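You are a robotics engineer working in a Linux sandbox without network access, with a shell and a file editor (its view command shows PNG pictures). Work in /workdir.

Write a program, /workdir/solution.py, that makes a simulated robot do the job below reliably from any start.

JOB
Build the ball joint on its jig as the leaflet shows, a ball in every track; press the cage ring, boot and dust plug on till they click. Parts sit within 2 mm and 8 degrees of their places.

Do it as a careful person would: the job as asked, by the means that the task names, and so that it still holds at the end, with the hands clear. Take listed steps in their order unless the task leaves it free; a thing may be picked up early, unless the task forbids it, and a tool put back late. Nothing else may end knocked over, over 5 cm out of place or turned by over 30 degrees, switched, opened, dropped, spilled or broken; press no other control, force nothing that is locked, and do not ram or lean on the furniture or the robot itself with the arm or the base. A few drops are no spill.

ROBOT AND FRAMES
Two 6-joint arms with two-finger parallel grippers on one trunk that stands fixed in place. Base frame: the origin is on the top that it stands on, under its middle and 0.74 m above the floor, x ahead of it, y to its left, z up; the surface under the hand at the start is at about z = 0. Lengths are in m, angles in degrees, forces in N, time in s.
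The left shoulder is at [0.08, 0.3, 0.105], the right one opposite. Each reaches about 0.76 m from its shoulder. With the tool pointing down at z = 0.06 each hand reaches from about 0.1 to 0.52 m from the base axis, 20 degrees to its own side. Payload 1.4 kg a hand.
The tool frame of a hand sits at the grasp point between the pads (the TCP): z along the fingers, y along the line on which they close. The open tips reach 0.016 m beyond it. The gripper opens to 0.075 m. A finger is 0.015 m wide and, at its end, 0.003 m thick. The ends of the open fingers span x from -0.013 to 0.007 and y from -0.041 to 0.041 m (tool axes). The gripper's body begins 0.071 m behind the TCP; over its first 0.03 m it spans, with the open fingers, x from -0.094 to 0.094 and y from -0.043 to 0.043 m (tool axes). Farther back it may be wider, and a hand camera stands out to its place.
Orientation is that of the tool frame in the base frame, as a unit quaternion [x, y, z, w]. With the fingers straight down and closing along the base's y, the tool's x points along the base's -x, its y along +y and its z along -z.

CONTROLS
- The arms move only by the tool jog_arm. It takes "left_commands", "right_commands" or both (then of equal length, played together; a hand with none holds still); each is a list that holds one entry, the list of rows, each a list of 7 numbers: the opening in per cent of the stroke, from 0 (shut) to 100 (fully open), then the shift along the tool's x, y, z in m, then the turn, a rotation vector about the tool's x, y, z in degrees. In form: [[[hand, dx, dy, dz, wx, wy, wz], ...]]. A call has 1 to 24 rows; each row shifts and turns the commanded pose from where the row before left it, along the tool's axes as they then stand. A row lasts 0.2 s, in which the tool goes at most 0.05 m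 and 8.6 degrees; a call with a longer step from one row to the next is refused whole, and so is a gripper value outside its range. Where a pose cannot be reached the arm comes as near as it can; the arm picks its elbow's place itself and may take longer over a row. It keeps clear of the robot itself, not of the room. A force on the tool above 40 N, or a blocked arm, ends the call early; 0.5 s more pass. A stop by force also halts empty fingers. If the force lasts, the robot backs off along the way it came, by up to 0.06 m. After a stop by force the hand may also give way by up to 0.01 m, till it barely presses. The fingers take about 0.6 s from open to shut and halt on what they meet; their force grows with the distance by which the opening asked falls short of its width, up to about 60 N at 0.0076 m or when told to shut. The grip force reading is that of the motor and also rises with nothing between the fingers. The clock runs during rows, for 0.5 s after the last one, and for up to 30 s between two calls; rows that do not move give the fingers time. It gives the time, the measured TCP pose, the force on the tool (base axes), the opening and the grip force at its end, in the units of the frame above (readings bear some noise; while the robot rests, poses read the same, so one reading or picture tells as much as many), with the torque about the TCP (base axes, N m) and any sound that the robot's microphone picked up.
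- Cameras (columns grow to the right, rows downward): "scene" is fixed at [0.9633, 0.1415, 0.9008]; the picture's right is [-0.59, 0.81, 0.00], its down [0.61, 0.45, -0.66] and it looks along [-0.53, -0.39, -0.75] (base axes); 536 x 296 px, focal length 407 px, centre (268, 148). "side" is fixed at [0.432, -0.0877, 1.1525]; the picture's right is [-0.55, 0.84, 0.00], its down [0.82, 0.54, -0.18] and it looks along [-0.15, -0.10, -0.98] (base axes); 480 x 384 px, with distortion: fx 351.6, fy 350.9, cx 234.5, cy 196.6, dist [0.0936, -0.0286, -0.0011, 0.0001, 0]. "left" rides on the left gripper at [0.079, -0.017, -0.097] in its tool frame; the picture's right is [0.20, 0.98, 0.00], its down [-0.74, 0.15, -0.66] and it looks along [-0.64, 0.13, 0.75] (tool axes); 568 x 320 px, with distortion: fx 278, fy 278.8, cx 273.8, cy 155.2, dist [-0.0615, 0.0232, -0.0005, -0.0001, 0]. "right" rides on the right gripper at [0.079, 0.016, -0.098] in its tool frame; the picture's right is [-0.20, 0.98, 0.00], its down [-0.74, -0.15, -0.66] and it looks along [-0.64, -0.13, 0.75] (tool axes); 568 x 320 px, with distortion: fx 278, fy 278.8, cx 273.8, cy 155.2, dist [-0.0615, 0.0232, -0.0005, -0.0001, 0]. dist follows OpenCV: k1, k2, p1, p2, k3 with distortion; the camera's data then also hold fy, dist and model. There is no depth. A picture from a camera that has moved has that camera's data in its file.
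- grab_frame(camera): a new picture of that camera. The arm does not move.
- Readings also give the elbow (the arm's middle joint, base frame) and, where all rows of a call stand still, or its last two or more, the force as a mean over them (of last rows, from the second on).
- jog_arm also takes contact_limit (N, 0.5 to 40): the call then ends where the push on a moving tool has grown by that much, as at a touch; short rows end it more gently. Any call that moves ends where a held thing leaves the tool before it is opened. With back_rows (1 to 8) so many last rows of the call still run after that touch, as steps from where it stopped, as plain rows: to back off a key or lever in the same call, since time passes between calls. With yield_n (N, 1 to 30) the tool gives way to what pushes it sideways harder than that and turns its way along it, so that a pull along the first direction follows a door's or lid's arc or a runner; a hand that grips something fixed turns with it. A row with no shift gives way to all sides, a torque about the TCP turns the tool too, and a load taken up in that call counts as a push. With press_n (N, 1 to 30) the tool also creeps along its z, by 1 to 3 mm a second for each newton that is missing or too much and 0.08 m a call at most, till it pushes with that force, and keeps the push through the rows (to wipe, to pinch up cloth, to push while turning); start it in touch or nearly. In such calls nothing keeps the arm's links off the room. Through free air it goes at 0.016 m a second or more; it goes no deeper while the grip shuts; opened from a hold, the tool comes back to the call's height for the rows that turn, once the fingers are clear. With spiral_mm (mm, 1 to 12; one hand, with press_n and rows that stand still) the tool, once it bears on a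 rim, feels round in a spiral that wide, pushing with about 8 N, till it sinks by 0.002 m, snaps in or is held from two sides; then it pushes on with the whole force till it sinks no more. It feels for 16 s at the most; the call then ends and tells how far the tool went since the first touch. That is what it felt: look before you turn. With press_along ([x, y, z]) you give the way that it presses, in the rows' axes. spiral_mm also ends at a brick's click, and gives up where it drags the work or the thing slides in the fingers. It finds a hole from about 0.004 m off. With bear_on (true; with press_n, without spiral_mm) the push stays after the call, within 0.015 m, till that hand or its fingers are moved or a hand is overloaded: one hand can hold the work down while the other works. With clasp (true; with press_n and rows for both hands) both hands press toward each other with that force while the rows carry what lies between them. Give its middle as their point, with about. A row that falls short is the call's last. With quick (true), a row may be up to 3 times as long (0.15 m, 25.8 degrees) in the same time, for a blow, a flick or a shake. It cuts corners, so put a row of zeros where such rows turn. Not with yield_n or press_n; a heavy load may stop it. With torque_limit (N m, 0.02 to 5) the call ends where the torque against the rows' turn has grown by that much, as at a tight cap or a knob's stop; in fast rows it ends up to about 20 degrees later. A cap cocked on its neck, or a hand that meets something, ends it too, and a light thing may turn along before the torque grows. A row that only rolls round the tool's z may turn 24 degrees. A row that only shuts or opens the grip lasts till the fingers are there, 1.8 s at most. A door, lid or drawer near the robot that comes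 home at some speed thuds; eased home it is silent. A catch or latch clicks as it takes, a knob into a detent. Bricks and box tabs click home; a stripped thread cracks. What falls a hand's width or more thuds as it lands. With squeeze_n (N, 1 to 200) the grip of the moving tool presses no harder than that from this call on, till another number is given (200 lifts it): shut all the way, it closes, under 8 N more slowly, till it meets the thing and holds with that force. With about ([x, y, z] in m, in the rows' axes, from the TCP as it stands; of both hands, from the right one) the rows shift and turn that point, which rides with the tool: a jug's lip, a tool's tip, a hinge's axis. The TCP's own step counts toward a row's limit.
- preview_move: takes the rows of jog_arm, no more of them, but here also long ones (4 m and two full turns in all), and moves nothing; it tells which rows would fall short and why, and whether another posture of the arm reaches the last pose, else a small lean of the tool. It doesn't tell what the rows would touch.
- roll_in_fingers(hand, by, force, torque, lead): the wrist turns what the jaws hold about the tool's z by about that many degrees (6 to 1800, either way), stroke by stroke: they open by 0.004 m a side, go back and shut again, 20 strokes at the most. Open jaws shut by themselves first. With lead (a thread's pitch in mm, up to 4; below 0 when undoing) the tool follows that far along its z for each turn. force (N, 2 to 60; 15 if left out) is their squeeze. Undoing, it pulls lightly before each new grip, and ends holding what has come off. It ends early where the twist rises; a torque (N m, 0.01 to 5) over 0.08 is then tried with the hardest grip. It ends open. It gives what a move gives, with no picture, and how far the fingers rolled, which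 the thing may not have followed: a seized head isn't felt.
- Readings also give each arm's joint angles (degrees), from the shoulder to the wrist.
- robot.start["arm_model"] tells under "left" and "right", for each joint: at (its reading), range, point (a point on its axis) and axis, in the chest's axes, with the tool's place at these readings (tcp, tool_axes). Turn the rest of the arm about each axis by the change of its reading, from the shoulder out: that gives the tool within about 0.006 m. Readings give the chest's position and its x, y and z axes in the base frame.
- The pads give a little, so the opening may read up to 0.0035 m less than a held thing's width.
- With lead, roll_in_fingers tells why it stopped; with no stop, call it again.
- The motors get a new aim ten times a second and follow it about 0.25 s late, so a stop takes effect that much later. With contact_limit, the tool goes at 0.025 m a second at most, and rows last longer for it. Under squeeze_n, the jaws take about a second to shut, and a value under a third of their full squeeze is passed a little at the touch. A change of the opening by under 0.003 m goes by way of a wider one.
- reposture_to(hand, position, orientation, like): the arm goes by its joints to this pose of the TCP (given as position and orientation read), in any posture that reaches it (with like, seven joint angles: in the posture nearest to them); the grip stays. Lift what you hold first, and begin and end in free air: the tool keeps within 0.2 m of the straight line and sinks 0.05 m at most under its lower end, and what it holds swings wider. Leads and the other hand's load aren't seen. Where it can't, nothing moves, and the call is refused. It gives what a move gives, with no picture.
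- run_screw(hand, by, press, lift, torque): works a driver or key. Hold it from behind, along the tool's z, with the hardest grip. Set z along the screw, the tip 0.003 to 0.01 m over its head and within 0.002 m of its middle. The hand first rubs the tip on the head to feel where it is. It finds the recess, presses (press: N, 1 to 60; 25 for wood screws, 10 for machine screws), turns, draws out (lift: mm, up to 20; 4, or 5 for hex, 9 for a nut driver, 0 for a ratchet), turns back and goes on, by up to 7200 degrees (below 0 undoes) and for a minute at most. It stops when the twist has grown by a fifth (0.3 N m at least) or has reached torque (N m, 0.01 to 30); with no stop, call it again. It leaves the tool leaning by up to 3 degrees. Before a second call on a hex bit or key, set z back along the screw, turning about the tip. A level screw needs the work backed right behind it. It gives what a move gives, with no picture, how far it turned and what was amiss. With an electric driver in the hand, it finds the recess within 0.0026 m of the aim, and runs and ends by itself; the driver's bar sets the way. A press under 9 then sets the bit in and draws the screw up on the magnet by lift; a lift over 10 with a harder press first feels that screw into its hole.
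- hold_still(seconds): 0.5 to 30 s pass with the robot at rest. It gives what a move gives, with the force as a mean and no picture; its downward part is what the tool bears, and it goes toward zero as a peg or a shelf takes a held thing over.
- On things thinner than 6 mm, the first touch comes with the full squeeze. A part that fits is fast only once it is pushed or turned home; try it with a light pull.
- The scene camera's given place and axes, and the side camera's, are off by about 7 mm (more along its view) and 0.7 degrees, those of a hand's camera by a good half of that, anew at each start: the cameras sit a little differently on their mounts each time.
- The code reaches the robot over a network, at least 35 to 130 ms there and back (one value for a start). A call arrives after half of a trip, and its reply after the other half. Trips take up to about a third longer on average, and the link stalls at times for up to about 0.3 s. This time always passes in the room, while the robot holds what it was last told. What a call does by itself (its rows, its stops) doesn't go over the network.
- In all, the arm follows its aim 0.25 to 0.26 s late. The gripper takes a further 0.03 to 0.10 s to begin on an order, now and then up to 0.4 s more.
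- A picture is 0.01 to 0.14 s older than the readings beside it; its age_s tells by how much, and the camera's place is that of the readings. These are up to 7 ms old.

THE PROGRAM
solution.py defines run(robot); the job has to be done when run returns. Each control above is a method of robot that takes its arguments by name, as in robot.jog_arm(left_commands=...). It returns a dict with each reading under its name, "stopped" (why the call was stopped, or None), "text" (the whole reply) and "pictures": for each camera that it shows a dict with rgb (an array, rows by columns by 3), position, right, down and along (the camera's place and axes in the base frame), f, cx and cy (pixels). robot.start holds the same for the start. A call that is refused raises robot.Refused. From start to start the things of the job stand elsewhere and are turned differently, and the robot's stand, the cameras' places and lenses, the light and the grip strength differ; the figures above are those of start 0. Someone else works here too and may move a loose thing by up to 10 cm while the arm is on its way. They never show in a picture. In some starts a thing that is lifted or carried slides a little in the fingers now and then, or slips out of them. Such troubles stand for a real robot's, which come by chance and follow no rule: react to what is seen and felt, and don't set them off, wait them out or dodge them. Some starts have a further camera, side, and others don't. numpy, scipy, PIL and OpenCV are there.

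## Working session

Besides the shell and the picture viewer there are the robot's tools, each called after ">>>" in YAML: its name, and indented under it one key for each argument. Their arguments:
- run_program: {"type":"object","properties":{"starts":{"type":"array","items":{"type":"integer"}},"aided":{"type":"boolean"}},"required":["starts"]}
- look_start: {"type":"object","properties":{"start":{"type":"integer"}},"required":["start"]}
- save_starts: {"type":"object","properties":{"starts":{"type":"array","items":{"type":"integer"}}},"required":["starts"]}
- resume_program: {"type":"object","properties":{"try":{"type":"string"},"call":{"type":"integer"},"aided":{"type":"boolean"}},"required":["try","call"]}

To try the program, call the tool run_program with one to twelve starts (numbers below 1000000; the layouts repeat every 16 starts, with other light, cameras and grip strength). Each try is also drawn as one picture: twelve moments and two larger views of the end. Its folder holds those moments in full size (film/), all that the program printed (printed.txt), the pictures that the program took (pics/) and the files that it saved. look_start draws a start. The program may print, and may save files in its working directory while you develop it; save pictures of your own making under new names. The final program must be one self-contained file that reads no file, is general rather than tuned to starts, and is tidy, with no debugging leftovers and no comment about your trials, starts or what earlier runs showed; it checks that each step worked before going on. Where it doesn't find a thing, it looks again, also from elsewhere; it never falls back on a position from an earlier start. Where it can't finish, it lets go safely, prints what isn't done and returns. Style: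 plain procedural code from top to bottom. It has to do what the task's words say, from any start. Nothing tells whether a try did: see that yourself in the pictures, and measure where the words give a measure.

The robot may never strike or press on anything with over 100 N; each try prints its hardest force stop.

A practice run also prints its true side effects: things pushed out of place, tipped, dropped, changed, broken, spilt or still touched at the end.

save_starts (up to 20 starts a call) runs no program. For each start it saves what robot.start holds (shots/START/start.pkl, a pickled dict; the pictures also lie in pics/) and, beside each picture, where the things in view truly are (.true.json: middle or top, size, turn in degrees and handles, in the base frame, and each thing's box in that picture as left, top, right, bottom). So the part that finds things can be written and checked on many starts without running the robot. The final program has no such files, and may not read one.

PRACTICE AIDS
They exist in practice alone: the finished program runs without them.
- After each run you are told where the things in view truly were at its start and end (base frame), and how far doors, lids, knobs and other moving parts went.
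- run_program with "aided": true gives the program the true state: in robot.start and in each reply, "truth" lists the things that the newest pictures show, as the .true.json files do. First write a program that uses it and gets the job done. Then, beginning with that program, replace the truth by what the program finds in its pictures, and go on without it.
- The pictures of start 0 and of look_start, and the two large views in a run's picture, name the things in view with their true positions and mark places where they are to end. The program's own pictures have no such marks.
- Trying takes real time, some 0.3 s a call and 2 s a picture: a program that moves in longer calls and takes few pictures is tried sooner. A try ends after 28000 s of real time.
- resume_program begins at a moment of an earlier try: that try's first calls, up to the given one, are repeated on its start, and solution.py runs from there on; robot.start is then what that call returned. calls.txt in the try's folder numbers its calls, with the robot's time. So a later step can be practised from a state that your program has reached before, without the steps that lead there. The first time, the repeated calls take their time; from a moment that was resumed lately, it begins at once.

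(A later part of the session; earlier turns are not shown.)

>>> run_program:
  starts: [272,273,274,275,276,277,278,279,280,281,282,283]

```text
start 272: the program ran to its end; ended at 624 s after 548 calls; force stops 0; side effects: none; picture: runs/039_start272/film.png
truly, at the start (base frame, m): outer race middle [0.179, -0.026, 0.013], turned -32.0 degrees; ball cage middle [0.103, 0.092, 0.009], turned 113.0 degrees; inner race middle [0.482, -0.084, 0.017], turned 26.0 degrees; steel ball middle [0.535, -0.151, 0.008], turned 123.0 degrees; steel ball middle [0.637, -0.135, 0.008], turned 61.0 degrees; cage ring middle [0.207, -0.194, 0.006], turned 121.0 degrees; rubber boot middle [0.454, 0.085, 0.035], turned -126.0 degrees; dust plug middle [0.386, -0.139, 0.015], turned -134.0 degrees; ball holder middle [0.565, -0.037, 0.005], turned 0.0 degrees; stepped jaw middle [0.719, 0.083, 0.012], turned 3.0 degrees; stepped jaw middle [0.719, 0.027, 0.012], turned -6.0 degrees; stepped jaw middle [0.719, -0.033, 0.012], turned 4.0 degrees
truly, at the end (base frame, m): outer race middle [0.33, -0.017, 0.033], turned -60.0 degrees; ball cage middle [0.33, -0.017, 0.034], turned 60.0 degrees; inner race middle [0.33, -0.017, 0.042], turned 60.0 degrees; cage ring middle [0.33, -0.017, 0.05], turned 139.0 degrees; rubber boot middle [0.33, -0.017, 0.074], turned -139.0 degrees; dust plug middle [0.33, -0.017, 0.113], turned -114.0 degrees; roller middle [-0.112, -0.172, 0.016], turned 0.0 degrees
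trying again: the ball cage is not where it was seen
the ball joint is built

start 273: the program ran to its end; ended at 762 s after 700 calls; force stops 0; side effects: none; picture: runs/039_start273/film.png
truly, at the start (base frame, m): outer race middle [0.197, -0.002, 0.013], turned 140.0 degrees; ball cage middle [0.339, -0.053, 0.009], turned -164.0 degrees; inner race middle [0.441, -0.232, 0.017], turned -17.0 degrees; steel ball middle [0.44, -0.448, 0.008], turned 44.0 degrees; steel ball middle [0.369, -0.268, 0.008], turned -80.0 degrees; steel ball middle [0.241, -0.352, 0.008], turned 172.0 degrees; steel ball middle [0.35, -0.487, 0.008], turned -80.0 degrees; steel ball middle [0.393, -0.138, 0.008], turned 104.0 degrees; steel ball middle [0.194, -0.212, 0.008], turned -97.0 degrees; cage ring middle [0.469, -0.124, 0.006], turned -161.0 degrees; rubber boot middle [0.578, -0.293, 0.035], turned 130.0 degrees; dust plug middle [0.142, 0.058, 0.015], turned 128.0 degrees; ball holder middle [0.444, -0.355, 0.005], turned -45.0 degrees; stepped jaw middle [0.556, -0.461, 0.012], turned -41.0 degrees; stepped jaw middle [0.598, -0.418, 0.012], turned -51.0 degrees; stepped jaw middle [0.638, -0.378, 0.012], turned -42.0 degrees
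truly, at the end (base frame, m): outer race middle [0.292, -0.175, 0.033], turned 135.0 degrees; ball cage middle [0.292, -0.175, 0.034], turned 134.0 degrees; inner race middle [0.292, -0.175, 0.042], turned 76.0 degrees; steel ball middle [0.299, -0.148, 0.036], turned -172.0 degrees; steel ball middle [0.312, -0.194, 0.036], turned 68.0 degrees; steel ball middle [0.265, -0.182, 0.036], turned 91.0 degrees; steel ball middle [0.285, -0.202, 0.036], turned -114.0 degrees; cage ring middle [0.292, -0.175, 0.05], turned 179.0 degrees; rubber boot middle [0.292, -0.175, 0.074], turned 160.0 degrees; dust plug middle [0.292, -0.175, 0.113], turned 38.0 degrees; ball holder middle [0.444, -0.355, 0.005], turned -45.0 degrees; leaflet middle [0.538, 0.02, 0.133], turned -45.0 degrees; stepped jaw middle [0.556, -0.461, 0.012], turned -41.0 degrees; stepped jaw middle [0.598, -0.418, 0.012], turned -51.0 degrees
trying again: the cage ring did not click
trying again: the cage ring did not click
trying again: the cage ring did not click
trying again: the right arm fell short
trying again: the cage ring did not click
trying again: the cage ring did not click
the ball joint is built

start 274: the program ran to its end; ended at 563 s after 511 calls; force stops 0; side effects: none; picture: runs/039_start274/film.png
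truly, at the start (base frame, m): outer race middle [0.179, 0.531, 0.013], turned 73.0 degrees; ball cage middle [0.16, 0.213, 0.009], turned -130.0 degrees; inner race middle [0.411, 0.57, 0.017], turned 141.0 degrees; steel ball middle [0.288, 0.12, 0.008], turned 92.0 degrees; steel ball middle [0.344, 0.342, 0.008], turned 113.0 degrees; steel ball middle [0.425, -0.1, 0.008], turned -112.0 degrees; steel ball middle [0.167, 0.084, 0.008], turned -171.0 degrees; steel ball middle [0.556, 0.029, 0.008], turned 111.0 degrees; cage ring middle [0.369, 0.136, 0.006], turned -82.0 degrees; rubber boot middle [0.393, 0.028, 0.035], turned -180.0 degrees; dust plug middle [0.136, 0.403, 0.015], turned -168.0 degrees; leaflet middle [0.569, 0.285, 0.133], turned -85.0 degrees; stepped jaw middle [0.383, -0.119, 0.012], turned -87.0 degrees; stepped jaw middle [0.327, -0.119, 0.012], turned -96.0 degrees; leaflet middle [0.617, -0.4, 0.133], turned -90.0 degrees; stepped jaw middle [0.267, -0.119, 0.012], turned -86.0 degrees
truly, at the end (base frame, m): outer race middle [0.283, 0.27, 0.033], turned 30.0 degrees; ball cage middle [0.283, 0.27, 0.034], turned 150.0 degrees; inner race middle [0.283, 0.27, 0.042], turned 90.0 degrees; steel ball middle [0.284, 0.298, 0.036], turned 37.0 degrees; steel ball middle [0.307, 0.283, 0.036], turned -50.0 degrees; steel ball middle [0.259, 0.256, 0.036], turned -52.0 degrees; steel ball middle [0.307, 0.256, 0.036], turned -133.0 degrees; cage ring middle [0.283, 0.27, 0.05], turned -68.0 degrees; rubber boot middle [0.283, 0.27, 0.074], turned -134.0 degrees; dust plug middle [0.283, 0.27, 0.113], turned 72.0 degrees; setting ring middle [0.266, -0.57, 0.013], turned 180.0 degrees; probe cradle middle [0.353, -0.552, 0.018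], turned -95.0 degrees; roller middle [0.128, 0.712, 0.016], turned -90.0 degrees; roller middle [0.128, 0.745, 0.016], turned -90.0 degrees; probe cradle middle [0.408, -0.552, 0.018], turned -87.0 degrees; gauge probe middle [0.293, -0.684, 0.018], turned -90.0 degrees
the ball joint is built

start 275: the program ran to its end; ended at 566 s after 512 calls; force stops 0; side effects: none; picture: runs/039_start275/film.png
truly, at the start (base frame, m): outer race middle [0.121, 0.047, 0.013], turned 48.0 degrees; ball cage middle [-0.064, 0.092, 0.009], turned -119.0 degrees; inner race middle [0.051, 0.144, 0.017], turned -156.0 degrees; steel ball middle [0.493, 0.284, 0.008], turned 49.0 degrees; steel ball middle [0.187, 0.352, 0.008], turned 60.0 degrees; steel ball middle [0.433, 0.264, 0.008], turned 171.0 degrees; steel ball middle [0.269, 0.28, 0.008], turned 63.0 degrees; steel ball middle [0.491, 0.385, 0.008], turned -134.0 degrees; steel ball middle [0.334, 0.2, 0.008], turned 139.0 degrees; cage ring middle [0.284, 0.138, 0.006], turned -86.0 degrees; rubber boot middle [0.224, 0.442, 0.035], turned -84.0 degrees; dust plug middle [0.119, 0.389, 0.015], turned -60.0 degrees; ball holder middle [0.355, 0.373, 0.005], turned 45.0 degrees; stepped jaw middle [0.461, 0.485, 0.012], turned 49.0 degrees; stepped jaw middle [0.418, 0.527, 0.012], turned 39.0 degrees; stepped jaw middle [0.378, 0.567, 0.012], turned 48.0 degrees
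truly, at the end (base frame, m): outer race middle [0.175, 0.221, 0.033], turned -75.0 degrees; ball cage middle [0.175, 0.221, 0.034], turned 105.0 degrees; inner race middle [0.175, 0.221, 0.042], turned -75.0 degrees; steel ball middle [0.155, 0.202, 0.036], turned 73.0 degrees; steel ball middle [0.182, 0.195, 0.036], turned 107.0 degrees; cage ring middle [0.175, 0.221, 0.05], turned -41.0 degrees; rubber boot middle [0.175, 0.221, 0.074], turned -151.0 degrees; dust plug middle [0.174, 0.222, 0.114], turned -167.0 degrees; leaflet middle [0.014, 0.514, 0.133], turned 50.0 degrees; ball holder middle [0.355, 0.373, 0.005], turned 45.0 degrees; stepped jaw middle [0.378, 0.567, 0.012], turned 48.0 degrees; stepped jaw middle [0.418, 0.527, 0.012], turned 39.0 degrees; stepped jaw middle [0.461, 0.485, 0.012], turned 49.0 degrees; roller middle [-0.028, -0.201, 0.016], turned 45.0 degrees
trying again: the left arm fell short
the ball joint is built

start 276: the program ran to its end; ended at 626 s after 567 calls; force stops 0; side effects: none; picture: runs/039_start276/film.png
truly, at the start (base frame, m): outer race middle [0.098, -0.084, 0.013], turned -90.0 degrees; ball cage middle [0.139, 0.101, 0.009], turned 56.0 degrees; inner race middle [0.239, 0.03, 0.017], turned -27.0 degrees; steel ball middle [0.338, -0.2, 0.008], turned -160.0 degrees; steel ball middle [0.261, -0.231, 0.008], turned 9.0 degrees; steel ball middle [0.325, 0.013, 0.008], turned 35.0 degrees; steel ball middle [0.252, -0.145, 0.018], turned -10.0 degrees; steel ball middle [0.329, -0.041, 0.008], turned -176.0 degrees; steel ball middle [0.149, -0.269, 0.008], turned -2.0 degrees; cage ring middle [0.127, -0.207, 0.006], turned 52.0 degrees; rubber boot middle [0.457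, -0.146, 0.035], turned -43.0 degrees; dust plug middle [-0.012, 0.099, 0.015], turned 140.0 degrees; ball holder middle [0.373, -0.284, 0.005], turned -45.0 degrees; stepped jaw middle [0.485, -0.39, 0.012], turned -41.0 degrees; stepped jaw middle [0.527, -0.347, 0.012], turned -51.0 degrees; stepped jaw middle [0.567, -0.308, 0.012], turned -42.0 degrees
truly, at the end (base frame, m): outer race middle [0.221, -0.104, 0.033], turned -105.0 degrees; ball cage middle [0.221, -0.105, 0.034], turned 13.0 degrees; inner race middle [0.221, -0.104, 0.042], turned -45.0 degrees; steel ball middle [0.228, -0.078, 0.036], turned -100.0 degrees; steel ball middle [0.194, -0.111, 0.036], turned -1.0 degrees; steel ball middle [0.201, -0.085, 0.036], turned -134.0 degrees; steel ball middle [0.24, -0.124, 0.036], turned 10.0 degrees; steel ball middle [0.214, -0.131, 0.036], turned 172.0 degrees; steel ball middle [0.248, -0.097, 0.036], turned 40.0 degrees; cage ring middle [0.221, -0.105, 0.05], turned 35.0 degrees; rubber boot middle [0.221, -0.104, 0.074], turned -10.0 degrees; dust plug middle [0.221, -0.104, 0.113], turned 33.0 degrees; ball holder middle [0.373, -0.284, 0.005], turned -45.0 degrees; stepped jaw middle [0.485, -0.39, 0.012], turned -41.0 degrees; stepped jaw middle [0.527, -0.347, 0.012], turned -51.0 degrees; stepped jaw middle [0.567, -0.308, 0.012], turned -42.0 degrees
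the ball joint is built

start 277: the program ran to its end; ended at 476 s after 444 calls; force stops 0; side effects: none; picture: runs/039_start277/film.png
truly, at the start (base frame, m): outer race middle [0.397, 0.558, 0.013], turned -77.0 degrees; ball cage middle [0.188, 0.124, 0.009], turned 29.0 degrees; inner race middle [0.288, 0.402, 0.017], turned 172.0 degrees; steel ball middle [0.08, 0.111, 0.008], turned -24.0 degrees; steel ball middle [0.371, 0.116, 0.008], turned 30.0 degrees; steel ball middle [0.387, 0.231, 0.008], turned 133.0 degrees; steel ball middle [0.284, 0.015, 0.018], turned -59.0 degrees; steel ball middle [0.305, 0.161, 0.008], turned 97.0 degrees; steel ball middle [0.109, 0.022, 0.008], turned 80.0 degrees; cage ring middle [0.404, 0.302, 0.006], turned -19.0 degrees; rubber boot middle [0.415, 0.021, 0.035], turned 118.0 degrees; dust plug middle [0.201, 0.228, 0.015], turned 42.0 degrees; stepped jaw middle [0.383, -0.119, 0.012], turned -87.0 degrees; stepped jaw middle [0.327, -0.119, 0.012], turned -96.0 degrees; leaflet middle [0.617, -0.4, 0.133], turned -90.0 degrees; leaflet middle [0.612, 0.18, 0.133], turned -92.0 degrees
truly, at the end (base frame, m): outer race middle [0.283, 0.27, 0.033], turned -150.0 degrees; ball cage middle [0.283, 0.27, 0.034], turned 29.0 degrees; inner race middle [0.283, 0.27, 0.042], turned 150.0 degrees; steel ball middle [0.306, 0.284, 0.036], turned 68.0 degrees; steel ball middle [0.259, 0.283, 0.036], turned 29.0 degrees; steel ball middle [0.283, 0.297, 0.036], turned 37.0 degrees; steel ball middle [0.307, 0.256, 0.036], turned 92.0 degrees; cage ring middle [0.283, 0.27, 0.05], turned -19.0 degrees; rubber boot middle [0.283, 0.27, 0.074], turned 148.0 degrees; dust plug middle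 [0.283, 0.27, 0.113], turned 117.0 degrees; stepped jaw middle [0.383, -0.119, 0.012], turned -87.0 degrees; stepped jaw middle [0.327, -0.119, 0.012], turned -96.0 degrees; leaflet middle [0.617, -0.4, 0.133], turned -90.0 degrees; stepped jaw middle [0.267, -0.119, 0.012], turned -86.0 degrees; probe cradle middle [0.408, -0.552, 0.018], turned -87.0 degrees; probe cradle middle [0.353, -0.552, 0.018], turned -95.0 degrees
the ball joint is built

start 278: the program ran to its end; ended at 666 s after 622 calls; force stops 0; side effects: none; picture: runs/039_start278/film.png
truly, at the start (base frame, m): outer race middle [0.22, 0.473, 0.013], turned 157.0 degrees; ball cage middle [0.429, 0.049, 0.009], turned 180.0 degrees; inner race middle [0.176, 0.129, 0.017], turned -66.0 degrees; steel ball middle [0.306, 0.12, 0.018], turned 99.0 degrees; steel ball middle [0.231, 0.188, 0.018], turned 39.0 degrees; steel ball middle [0.411, -0.165, 0.008], turned -121.0 degrees; steel ball middle [0.118, 0.128, 0.008], turned 133.0 degrees; steel ball middle [0.33, 0.2, 0.018], turned -14.0 degrees; steel ball middle [0.382, 0.108, 0.008], turned -16.0 degrees; cage ring middle [0.406, 0.164, 0.006], turned -88.0 degrees; rubber boot middle [0.323, 0.036, 0.035], turned 180.0 degrees; dust plug middle [0.316, 0.402, 0.015], turned -179.0 degrees; stepped jaw middle [0.383, -0.219, 0.012], turned -87.0 degrees; stepped jaw middle [0.327, -0.219, 0.012], turned -96.0 degrees; stepped jaw middle [0.267, -0.219, 0.012], turned -86.0 degrees; leaflet middle [0.59, 0.073, 0.133], turned -90.0 degrees
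truly, at the end (base frame, m): outer race middle [0.283, 0.17, 0.033], turned 30.0 degrees; ball cage middle [0.283, 0.171, 0.034], turned -151.0 degrees; inner race middle [0.283, 0.17, 0.042], turned -90.0 degrees; steel ball middle [0.307, 0.157, 0.036], turned 99.0 degrees; steel ball middle [0.259, 0.184, 0.036], turned 32.0 degrees; steel ball middle [0.283, 0.143, 0.036], turned -106.0 degrees; steel ball middle [0.307, 0.184, 0.036], turned -133.0 degrees; steel ball middle [0.283, 0.198, 0.036], turned -139.0 degrees; steel ball middle [0.259, 0.157, 0.036], turned 119.0 degrees; cage ring middle [0.283, 0.171, 0.05], turned -101.0 degrees; rubber boot middle [0.283, 0.17, 0.074], turned -165.0 degrees; dust plug middle [0.283, 0.17, 0.113], turned 121.0 degrees; roller middle [0.128, 0.612, 0.016], turned -90.0 degrees; roller middle [0.128, 0.645, 0.016], turned -90.0 degrees; thumb nut middle [0.253, 0.645, 0.007], turned -180.0 degrees; roller middle [0.128, 0.678, 0.016], turned -90.0 degrees
trying again: the left arm was stopped (stopped in row 6 (left hand): the held thing left the tool; the commanded pose is now the measured one)
the boot is not in its place
the ball joint is built

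start 279: the program ran to its end; ended at 456 s after 442 calls; force stops 0; side effects: none; picture: runs/039_start279/film.png
truly, at the start (base frame, m): outer race middle [0.258, 0.452, 0.013], turned -5.0 degrees; ball cage middle [0.38, 0.516, 0.009], turned -9.0 degrees; inner race middle [0.404, 0.344, 0.017], turned 54.0 degrees; steel ball middle [0.449, 0.264, 0.008], turned -4.0 degrees; steel ball middle [0.418, 0.208, 0.008], turned 44.0 degrees; steel ball middle [0.138, 0.19, 0.008], turned -116.0 degrees; steel ball middle [0.191, 0.128, 0.008], turned -89.0 degrees; steel ball middle [0.257, 0.369, 0.008], turned 18.0 degrees; steel ball middle [0.146, -0.018, 0.008], turned 13.0 degrees; cage ring middle [0.13, 0.103, 0.006], turned 173.0 degrees; rubber boot middle [0.411, 0.018, 0.035], turned 155.0 degrees; dust plug middle [0.165, 0.242, 0.015], turned -37.0 degrees; stepped jaw middle [0.383, -0.119, 0.012], turned -87.0 degrees; stepped jaw middle [0.327, -0.119, 0.012], turned -96.0 degrees; leaflet middle [0.617, -0.4, 0.133], turned -90.0 degrees; leaflet middle [0.596, 0.145, 0.133], turned -93.0 degrees
truly, at the end (base frame, m): outer race middle [0.283, 0.27, 0.033], turned -30.0 degrees; inner race middle [0.283, 0.27, 0.042], turned 30.0 degrees; steel ball middle [0.259, 0.283, 0.036], turned 68.0 degrees; steel ball middle [0.283, 0.297, 0.036], turned 59.0 degrees; steel ball middle [0.283, 0.242, 0.036], turned 92.0 degrees; steel ball middle [0.307, 0.256, 0.036], turned -135.0 degrees; steel ball middle [0.259, 0.256, 0.036], turned -35.0 degrees; steel ball middle [0.307, 0.284, 0.036], turned 48.0 degrees; cage ring middle [0.283, 0.27, 0.05], turned -128.0 degrees; rubber boot middle [0.283, 0.27, 0.074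], turned 169.0 degrees; dust plug middle [0.283, 0.27, 0.113], turned 56.0 degrees; stepped jaw middle [0.383, -0.119, 0.012], turned -87.0 degrees; stepped jaw middle [0.327, -0.119, 0.012], turned -96.0 degrees; leaflet middle [0.617, -0.4, 0.133], turned -90.0 degrees; stepped jaw middle [0.267, -0.119, 0.012], turned -86.0 degrees; roller middle [0.128, 0.712, 0.016], turned -90.0 degrees
the ball joint is built

start 280: the program ran to its end; ended at 576 s after 512 calls; force stops 0; side effects: none; picture: runs/039_start280/film.png
truly, at the start (base frame, m): outer race middle [0.383, -0.222, 0.013], turned 5.0 degrees; ball cage middle [0.339, 0.08, 0.009], turned 68.0 degrees; inner race middle [0.124, 0.037, 0.017], turned -96.0 degrees; steel ball middle [0.192, 0.144, 0.008], turned 162.0 degrees; steel ball middle [0.575, -0.237, 0.008], turned 51.0 degrees; steel ball middle [0.483, -0.097, 0.008], turned -9.0 degrees; steel ball middle [0.472, 0.0, 0.008], turned 78.0 degrees; steel ball middle [0.639, -0.027, 0.008], turned 162.0 degrees; steel ball middle [0.43, 0.007, 0.008], turned 80.0 degrees; cage ring middle [0.197, -0.128, 0.006], turned 165.0 degrees; rubber boot middle [0.548, 0.096, 0.035], turned -135.0 degrees; dust plug middle [0.231, -0.039, 0.015], turned -112.0 degrees; leaflet middle [0.463, 0.321, 0.133], turned -9.0 degrees; ball holder middle [0.565, -0.037, 0.005], turned 0.0 degrees; stepped jaw middle [0.719, 0.083, 0.012], turned 3.0 degrees; stepped jaw middle [0.719, 0.027, 0.012], turned -6.0 degrees
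truly, at the end (base frame, m): outer race middle [0.33, -0.017, 0.033], turned 60.0 degrees; ball cage middle [0.33, -0.017, 0.034], turned 60.0 degrees; inner race middle [0.33, -0.017, 0.042], turned -119.0 degrees; steel ball middle [0.316, 0.006, 0.036], turned 36.0 degrees; steel ball middle [0.344, 0.007, 0.036], turned 125.0 degrees; steel ball middle [0.344, -0.041, 0.036], turned 83.0 degrees; steel ball middle [0.303, -0.018, 0.036], turned 48.0 degrees; steel ball middle [0.358, -0.018, 0.036], turned 131.0 degrees; steel ball middle [0.316, -0.041, 0.036], turned 141.0 degrees; cage ring middle [0.33, -0.017, 0.05], turned 148.0 degrees; rubber boot middle [0.33, -0.017, 0.074], turned -165.0 degrees; dust plug middle [0.33, -0.017, 0.113], turned -95.0 degrees; leaflet middle [0.463, 0.321, 0.133], turned -9.0 degrees; roller middle [-0.112, -0.172, 0.016], turned 0.0 degrees
the ball joint is built

start 281: the program ran to its end; ended at 463 s after 459 calls; force stops 0; side effects: none; picture: runs/039_start281/film.png
truly, at the start (base frame, m): outer race middle [0.353, 0.367, 0.013], turned 141.0 degrees; ball cage middle [0.211, 0.038, 0.009], turned 168.0 degrees; inner race middle [0.165, 0.448, 0.017], turned -77.0 degrees; steel ball middle [0.133, 0.03, 0.008], turned 136.0 degrees; steel ball middle [0.322, 0.036, 0.008], turned 42.0 degrees; steel ball middle [0.233, 0.282, 0.008], turned 93.0 degrees; steel ball middle [0.183, -0.106, 0.008], turned 89.0 degrees; steel ball middle [0.45, 0.237, 0.008], turned 177.0 degrees; steel ball middle [0.178, 0.16, 0.008], turned 72.0 degrees; cage ring middle [0.377, 0.204, 0.006], turned -33.0 degrees; rubber boot middle [0.456, 0.011, 0.035], turned -78.0 degrees; dust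 plug middle [0.155, 0.209, 0.015], turned -74.0 degrees; stepped jaw middle [0.383, -0.219, 0.012], turned -87.0 degrees; stepped jaw middle [0.327, -0.219, 0.012], turned -96.0 degrees; stepped jaw middle [0.267, -0.219, 0.012], turned -86.0 degrees; leaflet middle [0.629, 0.141, 0.133], turned -91.0 degrees
truly, at the end (base frame, m): outer race middle [0.283, 0.17, 0.033], turned 90.0 degrees; ball cage middle [0.283, 0.17, 0.034], turned -150.0 degrees; inner race middle [0.283, 0.17, 0.042], turned 151.0 degrees; steel ball middle [0.307, 0.184, 0.036], turned -122.0 degrees; steel ball middle [0.259, 0.156, 0.036], turned 71.0 degrees; steel ball middle [0.282, 0.198, 0.036], turned 6.0 degrees; steel ball middle [0.283, 0.143, 0.036], turned -119.0 degrees; steel ball middle [0.307, 0.157, 0.036], turned -129.0 degrees; steel ball middle [0.259, 0.184, 0.036], turned 123.0 degrees; cage ring middle [0.283, 0.17, 0.05], turned -94.0 degrees; rubber boot middle [0.283, 0.17, 0.074], turned -77.0 degrees; dust plug middle [0.283, 0.17, 0.113], turned -104.0 degrees; roller middle [0.128, 0.612, 0.016], turned -90.0 degrees; roller middle [0.128, 0.645, 0.016], turned -90.0 degrees; thumb nut middle [0.253, 0.645, 0.007], turned -180.0 degrees; roller middle [0.128, 0.678, 0.016], turned -90.0 degrees
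the ball joint is built

start 282: the program ran to its end; ended at 672 s after 563 calls; force stops 0; side effects: none; picture: runs/039_start282/film.png
truly, at the start (base frame, m): outer race middle [0.118, 0.072, 0.013], turned -47.0 degrees; ball cage middle [0.387, 0.195, 0.009], turned 6.0 degrees; inner race middle [0.199, 0.203, 0.017], turned -150.0 degrees; steel ball middle [0.228, -0.255, 0.008], turned 176.0 degrees; steel ball middle [0.521, -0.24, 0.008], turned -145.0 degrees; steel ball middle [0.105, -0.055, 0.008], turned -165.0 degrees; steel ball middle [0.481, -0.268, 0.008], turned 83.0 degrees; steel ball middle [0.298, 0.183, 0.008], turned -136.0 degrees; steel ball middle [0.26, 0.175, 0.008], turned 93.0 degrees; cage ring middle [0.409, 0.104, 0.006], turned 34.0 degrees; rubber boot middle [0.415, -0.153, 0.035], turned -1.0 degrees; dust plug middle [0.211, 0.331, 0.015], turned 68.0 degrees; stepped jaw middle [0.383, -0.319, 0.012], turned -87.0 degrees; stepped jaw middle [0.327, -0.319, 0.012], turned -96.0 degrees; stepped jaw middle [0.267, -0.319, 0.012], turned -86.0 degrees; ball holder middle [0.263, -0.165, 0.005], turned -90.0 degrees
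truly, at the end (base frame, m): outer race middle [0.283, 0.07, 0.033], turned -30.0 degrees; ball cage middle [0.283, 0.07, 0.034], turned 30.0 degrees; inner race middle [0.283, 0.07, 0.042], turned 149.0 degrees; steel ball middle [0.283, 0.043, 0.036], turned -45.0 degrees; steel ball middle [0.259, 0.056, 0.036], turned -85.0 degrees; steel ball middle [0.306, 0.056, 0.036], turned -129.0 degrees; steel ball middle [0.283, 0.097, 0.036], turned 152.0 degrees; steel ball middle [0.259, 0.084, 0.036], turned 57.0 degrees; cage ring middle [0.283, 0.07, 0.05], turned -13.0 degrees; rubber boot middle [0.283, 0.07, 0.074], turned 44.0 degrees; dust plug middle [0.283, 0.07, 0.113], turned -22.0 degrees; roller middle [0.128, 0.512, 0.016], turned -90.0 degrees; roller middle [0.128, 0.545, 0.016], turned -90.0 degrees; roller middle [0.128, 0.578, 0.016], turned -90.0 degrees; roller rest middle [0.128, 0.578, 0.01], turned -90.0 degrees; thumb nut middle [0.253, 0.545, 0.007], turned -180.0 degrees
trying again: the ball is not where it was seen
trying again: the inner race is not where it was seen
trying again: the inner race is not where it was seen
the ball joint is built

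start 283: the program ran to its end; ended at 661 s after 570 calls; force stops 0; side effects: none; picture: runs/039_start283/film.png
truly, at the start (base frame, m): outer race middle [0.158, 0.056, 0.013], turned 74.0 degrees; ball cage middle [0.279, 0.314, 0.009], turned 109.0 degrees; inner race middle [0.372, 0.298, 0.017], turned 114.0 degrees; steel ball middle [0.33, 0.205, 0.018], turned -7.0 degrees; steel ball middle [0.239, 0.055, 0.008], turned 79.0 degrees; steel ball middle [0.317, 0.132, 0.018], turned -83.0 degrees; steel ball middle [0.139, 0.191, 0.008], turned 7.0 degrees; steel ball middle [0.087, -0.124, 0.008], turned -41.0 degrees; steel ball middle [0.387, 0.014, 0.008], turned 151.0 degrees; cage ring middle [0.323, 0.057, 0.006], turned -65.0 degrees; rubber boot middle [0.492, -0.11, 0.035], turned -136.0 degrees; dust plug middle [0.412, 0.123, 0.015], turned -125.0 degrees; stepped jaw middle [0.383, -0.219, 0.012], turned -87.0 degrees; stepped jaw middle [0.327, -0.219, 0.012], turned -96.0 degrees; stepped jaw middle [0.267, -0.219, 0.012], turned -86.0 degrees; leaflet middle [0.593, 0.195, 0.133], turned -101.0 degrees
truly, at the end (base frame, m): outer race middle [0.283, 0.17, 0.033], turned 150.0 degrees; steel ball middle [0.307, 0.184, 0.036], turned -39.0 degrees; steel ball middle [0.259, 0.183, 0.036], turned 128.0 degrees; steel ball middle [0.307, 0.156, 0.036], turned -81.0 degrees; steel ball middle [0.283, 0.197, 0.036], turned -64.0 degrees; steel ball middle [0.283, 0.142, 0.036], turned -139.0 degrees; steel ball middle [0.259, 0.156, 0.036], turned -95.0 degrees; cage ring middle [0.283, 0.169, 0.05], turned -65.0 degrees; rubber boot middle [0.283, 0.17, 0.074], turned -105.0 degrees; dust plug middle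 [0.283, 0.17, 0.113], turned -69.0 degrees; roller middle [0.128, 0.612, 0.016], turned -90.0 degrees; roller middle [0.128, 0.645, 0.016], turned -90.0 degrees; thumb nut middle [0.253, 0.645, 0.007], turned -180.0 degrees; roller middle [0.128, 0.678, 0.016], turned -90.0 degrees; roller rest middle [0.128, 0.678, 0.01], turned -90.0 degrees; setting ring middle [0.266, -0.67, 0.013], turned 180.0 degrees
trying again: the ball is not where it was seen
the ball joint is built
```

```bash
cd /workdir; cat balls.py; cat tracks.py; python3 balls.py 039_start272,0.33,-0.017,0.62,0.88 039_start273,0.292,-0.175,0.5,0.8 039_start274,0.283,0.27,0.62,0.88 039_start275,0.175,0.221,0.6,0.86
```

```text
"""balls.py RUN_start x y [from to]: crops round the jig from the program's own pictures"""
import sys,glob,json,cv2,numpy as np
out=[]
for arg in sys.argv[1:]:
    run,x,y,a,b=arg.split(','); P=np.array([float(x),float(y),0.04]); fs=sorted(glob.glob('/workdir/runs/%s/pics/*.png'%run),key=lambda f:int(f.split('/')[-1].split('_')[0]))
    row=[]
    for f in fs[int(len(fs)*float(a)):int(len(fs)*float(b))]:
        c=json.load(open(f[:-3]+'json')); c=c.get('camera',c) if isinstance(c.get('camera'),dict) else c
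        d=P-np.array(c['position']); z=d@c['along']
        if z<0.05 or z>0.3: continue
        u,v=c['cx']+c['f']*(d@c['right'])/z,c['cy']+c['f']*(d@c['down'])/z; r=c['f']*0.055/z
        im=cv2.imread(f)
        if not(r*.6<u<im.shape[1]-r*.6 and r*.6<v<im.shape[0]-r*.6): continue
        t=cv2.warpAffine(im,np.float32([[100/r,0,100-u*100/r],[0,100/r,100-v*100/r]]),(200,200),flags=cv2.INTER_CUBIC)
        cv2.putText(t,run[-3:]+':'+f.split('/')[-1].split('_')[0],(2,12),0,.45,(0,255,255),1); row.append(t)
    row=[row[i] for i in np.linspace(0,len(row)-1,6).round().astype(int)] if row else [np.zeros((200,200,3),np.uint8)]*6
    out.append(np.hstack(row))
cv2.imwrite('/workdir/tmp/m1.png',np.vstack(out))
"""tracks.py RUN_start,x,y,yaw,pic,pic... : mark the six tracks (angle in base frame) in the program's own pictures"""
import sys,glob,json,cv2,numpy as np
out=[]
for arg in sys.argv[1:]:
    run,x,y,yaw,*ids=arg.split(','); P=np.array([float(x),float(y),0.04])
    for i in ids:
        f=glob.glob('/workdir/runs/%s/pics/%03d_*.png'%(run,int(i)))[0]
        c=json.load(open(f[:-3]+'json')); c=c.get('camera',c) if isinstance(c.get('camera'),dict) else c
        def px(p):
            d=p-np.array(c['position']); z=d@c['along']; return np.array([c['cx']+c['f']*(d@c['right'])/z,c['cy']+c['f']*(d@c['down'])/z]),z
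        (u,v),z=px(P); r=c['f']*0.065/z; im=cv2.imread(f)
        t=cv2.warpAffine(im,np.float32([[200/r,0,200-u*200/r],[0,200/r,200-v*200/r]]),(400,400),flags=cv2.INTER_CUBIC)
        for k in range(6):
            a=(float(yaw)+30+60*k+180)%360-180
            q,_=px(P+[0.05*np.cos(np.radians(a)),0.05*np.sin(np.radians(a)),0]); q=(q-[u,v])*200/r+200
            cv2.putText(t,'%d'%a,(int(q[0])-12,int(q[1])),0,.5,(0,255,0),2)
        cv2.putText(t,run[-3:]+':'+i,(2,12),0,.45,(0,255,255),1); out.append(t)
while len(out)%3: out.append(out[0]*0)
cv2.imwrite('/workdir/tmp/m1.png',np.vstack([np.hstack(out[i:i+3]) for i in range(0,len(out),3)]))
```

View /workdir/tmp/m1.png

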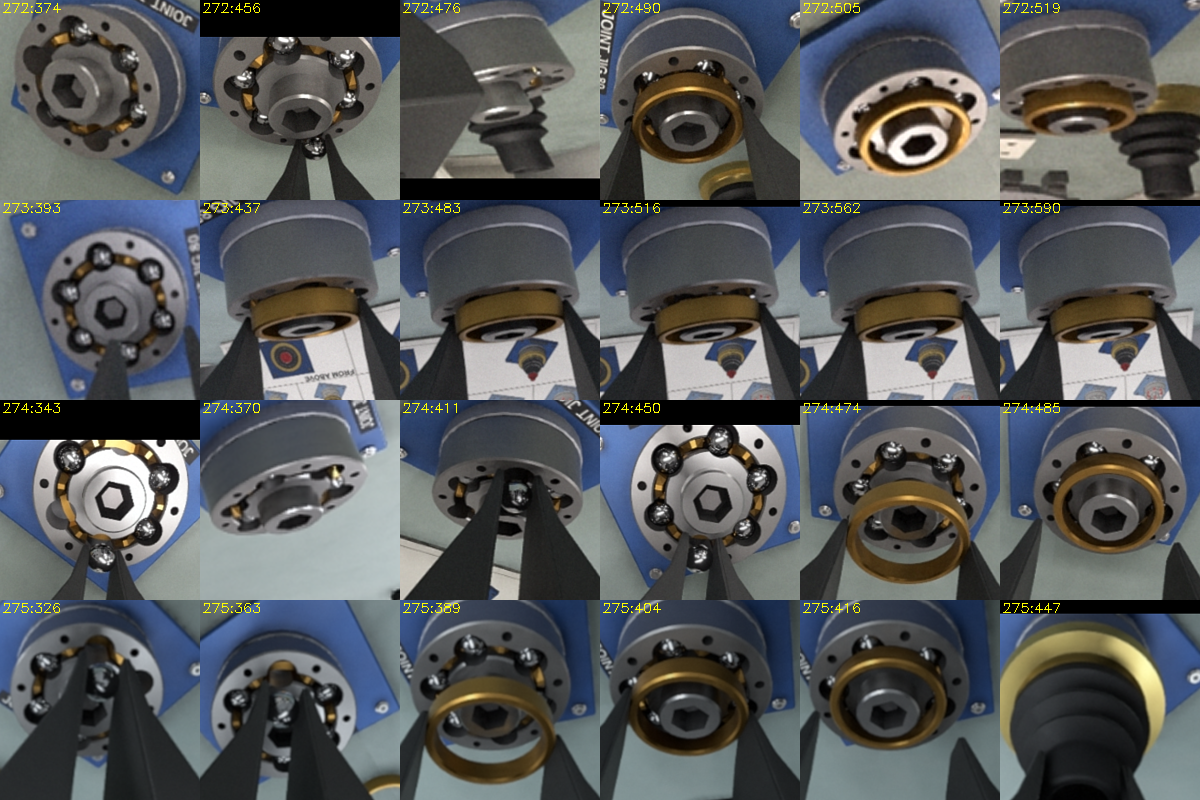

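```bash
cd /workdir; ls; cmp solution.py tmp/final_039.py && echo same; cat tracks.py; cat balls.py; ls -d */ | head -50
```

```text
__pycache__
balls.py
build.sh
dev.py
dev2.py
ed.py
ex_lib.py
ex_vis.py
final.py
fit_arm.py
fit_fing.py
fit_fing0.py
fit_jig.py
fit_jig2.py
fit_parts.py
kin0.py
lg.py
lint.py
main.py
mkfinal.py
mont.py
montage.py
pics
pitchstat.py
runs
seatstat.py
shots
show.py
showb.py
slips.py
sm.py
solution.py
src
start0
t_absent.py
t_ball0.py
t_ball1.py
t_ball2.py
t_ball3.py
t_ball4.py
t_ball5.py
t_ball6.py
t_bare.py
t_blue.py
t_bundle0.py
t_bundle0b.py
t_bundle1.py
t_bundle2.py
t_calib.py
t_chart.py
t_collect.py
t_data.py
t_dbg.py
t_dist.py
t_edge.py
t_fall0.py
t_fall1.py
t_fine0.py
t_fine1.py
t_fine2.py
t_fine3.py
t_fine4.py
t_fine5.py
t_fine6.py
t_fine7.py
t_fine8.py
t_fuzz.py
t_fuzz2.py
t_gauge.py
t_gauge2.py
t_grip.py
t_held.py
t_inhand.py
t_label.py
t_lay2.py
t_layout.py
t_leaf.py
t_leaf2.py
t_leaf3.py
t_leaf4.py
t_mem.py
t_noway.py
t_noway2.py
t_parts.py
t_parts2.py
t_perch0.py
t_plan.py
t_pocket0.py
t_pocket1.py
t_pocket2.py
t_pocket3.py
t_probe.py
t_probe2.py
t_rec.py
t_shape.py
t_shape_boot.py
t_shape_inner.py
t_shape_rest.py
t_slide.py
t_stiff.py
t_views.py
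tmp
tracks.py
same
"""tracks.py RUN_start,x,y,yaw,pic,pic... : mark the six tracks (angle in base frame) in the program's own pictures"""
import sys,glob,json,cv2,numpy as np
out=[]
for arg in sys.argv[1:]:
    run,x,y,yaw,*ids=arg.split(','); P=np.array([float(x),float(y),0.04])
    for i in ids:
        f=glob.glob('/workdir/runs/%s/pics/%03d_*.png'%(run,int(i)))[0]
        c=json.load(open(f[:-3]+'json')); c=c.get('camera',c) if isinstance(c.get('camera'),dict) else c
        def px(p):
            d=p-np.array(c['position']); z=d@c['along']; return np.array([c['cx']+c['f']*(d@c['right'])/z,c['cy']+c['f']*(d@c['down'])/z]),z
        (u,v),z=px(P); r=c['f']*0.065/z; im=cv2.imread(f)
        t=cv2.warpAffine(im,np.float32([[200/r,0,200-u*200/r],[0,200/r,200-v*200/r]]),(400,400),flags=cv2.INTER_CUBIC)
        for k in range(6):
            a=(float(yaw)+30+60*k+180)%360-180
            q,_=px(P+[0.05*np.cos(np.radians(a)),0.05*np.sin(np.radians(a)),0]); q=(q-[u,v])*200/r+200
            cv2.putText(t,'%d'%a,(int(q[0])-12,int(q[1])),0,.5,(0,255,0),2)
        cv2.putText(t,run[-3:]+':'+i,(2,12),0,.45,(0,255,255),1); out.append(t)
while len(out)%3: out.append(out[0]*0)
cv2.imwrite('/workdir/tmp/m1.png',np.vstack([np.hstack(out[i:i+3]) for i in range(0,len(out),3)]))
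"""balls.py RUN_start x y [from to]: crops round the jig from the program's own pictures"""
import sys,glob,json,cv2,numpy as np
out=[]
for arg in sys.argv[1:]:
    run,x,y,a,b=arg.split(','); P=np.array([float(x),float(y),0.04]); fs=sorted(glob.glob('/workdir/runs/%s/pics/*.png'%run),key=lambda f:int(f.split('/')[-1].split('_')[0]))
    row=[]
    for f in fs[int(len(fs)*float(a)):int(len(fs)*float(b))]:
        c=json.load(open(f[:-3]+'json')); c=c.get('camera',c) if isinstance(c.get('camera'),dict) else c
        d=P-np.array(c['position']); z=d@c['along']
        if z<0.05 or z>0.3: continue
        u,v=c['cx']+c['f']*(d@c['right'])/z,c['cy']+c['f']*(d@c['down'])/z; r=c['f']*0.055/z
        im=cv2.imread(f)
        if not(r*.6<u<im.shape[1]-r*.6 and r*.6<v<im.shape[0]-r*.6): continue
        t=cv2.warpAffine(im,np.float32([[100/r,0,100-u*100/r],[0,100/r,100-v*100/r]]),(200,200),flags=cv2.INTER_CUBIC)
        cv2.putText(t,run[-3:]+':'+f.split('/')[-1].split('_')[0],(2,12),0,.45,(0,255,255),1); row.append(t)
    row=[row[i] for i in np.linspace(0,len(row)-1,6).round().astype(int)] if row else [np.zeros((200,200,3),np.uint8)]*6
    out.append(np.hstack(row))
cv2.imwrite('/workdir/tmp/m1.png',np.vstack(out))
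__pycache__/
pics/
runs/
shots/
src/
start0/
tmp/
```

```bash
cd /workdir; for s in 272 274 275 277 282; do echo == $s; cat runs/039_start$s/printed.txt | tail -30; ls runs/039_start$s/pics/*.png | wc -l; ls runs/039_start$s; done
```

```text
== 272
trying again: the ball cage is not where it was seen
the ball joint is built
130
calls.txt
film
film.png
pics
printed.txt
solution.py
== 274
the ball joint is built
131
calls.txt
film
film.png
pics
printed.txt
solution.py
== 275
trying again: the left arm fell short
the ball joint is built
117
calls.txt
film
film.png
pics
printed.txt
solution.py
== 277
the ball joint is built
112
calls.txt
film
film.png
pics
printed.txt
solution.py
== 282
trying again: the ball is not where it was seen
trying again: the inner race is not where it was seen
trying again: the inner race is not where it was seen
the ball joint is built
137
calls.txt
film
film.png
pics
printed.txt
solution.py
```

```bash
cd /workdir; cat runs/039_start273/printed.txt; wc -l src/*
```

```text
trying again: the cage ring did not click
trying again: the cage ring did not click
trying again: the cage ring did not click
trying again: the right arm fell short
trying again: the cage ring did not click
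trying again: the cage ring did not click
the ball joint is built
   103 src/p01_head.py
    82 src/p02_kin.py
   161 src/p03_shapes.py
   247 src/p04_vision.py
   128 src/p05_calib.py
   173 src/p06_motion.py
   182 src/p07_plan.py
   212 src/p08_jig.py
   397 src/p09_survey.py
   167 src/p10_grasp.py
   268 src/p11_take.py
   293 src/p12_place.py
   123 src/p13_job.py
  2536 total
```

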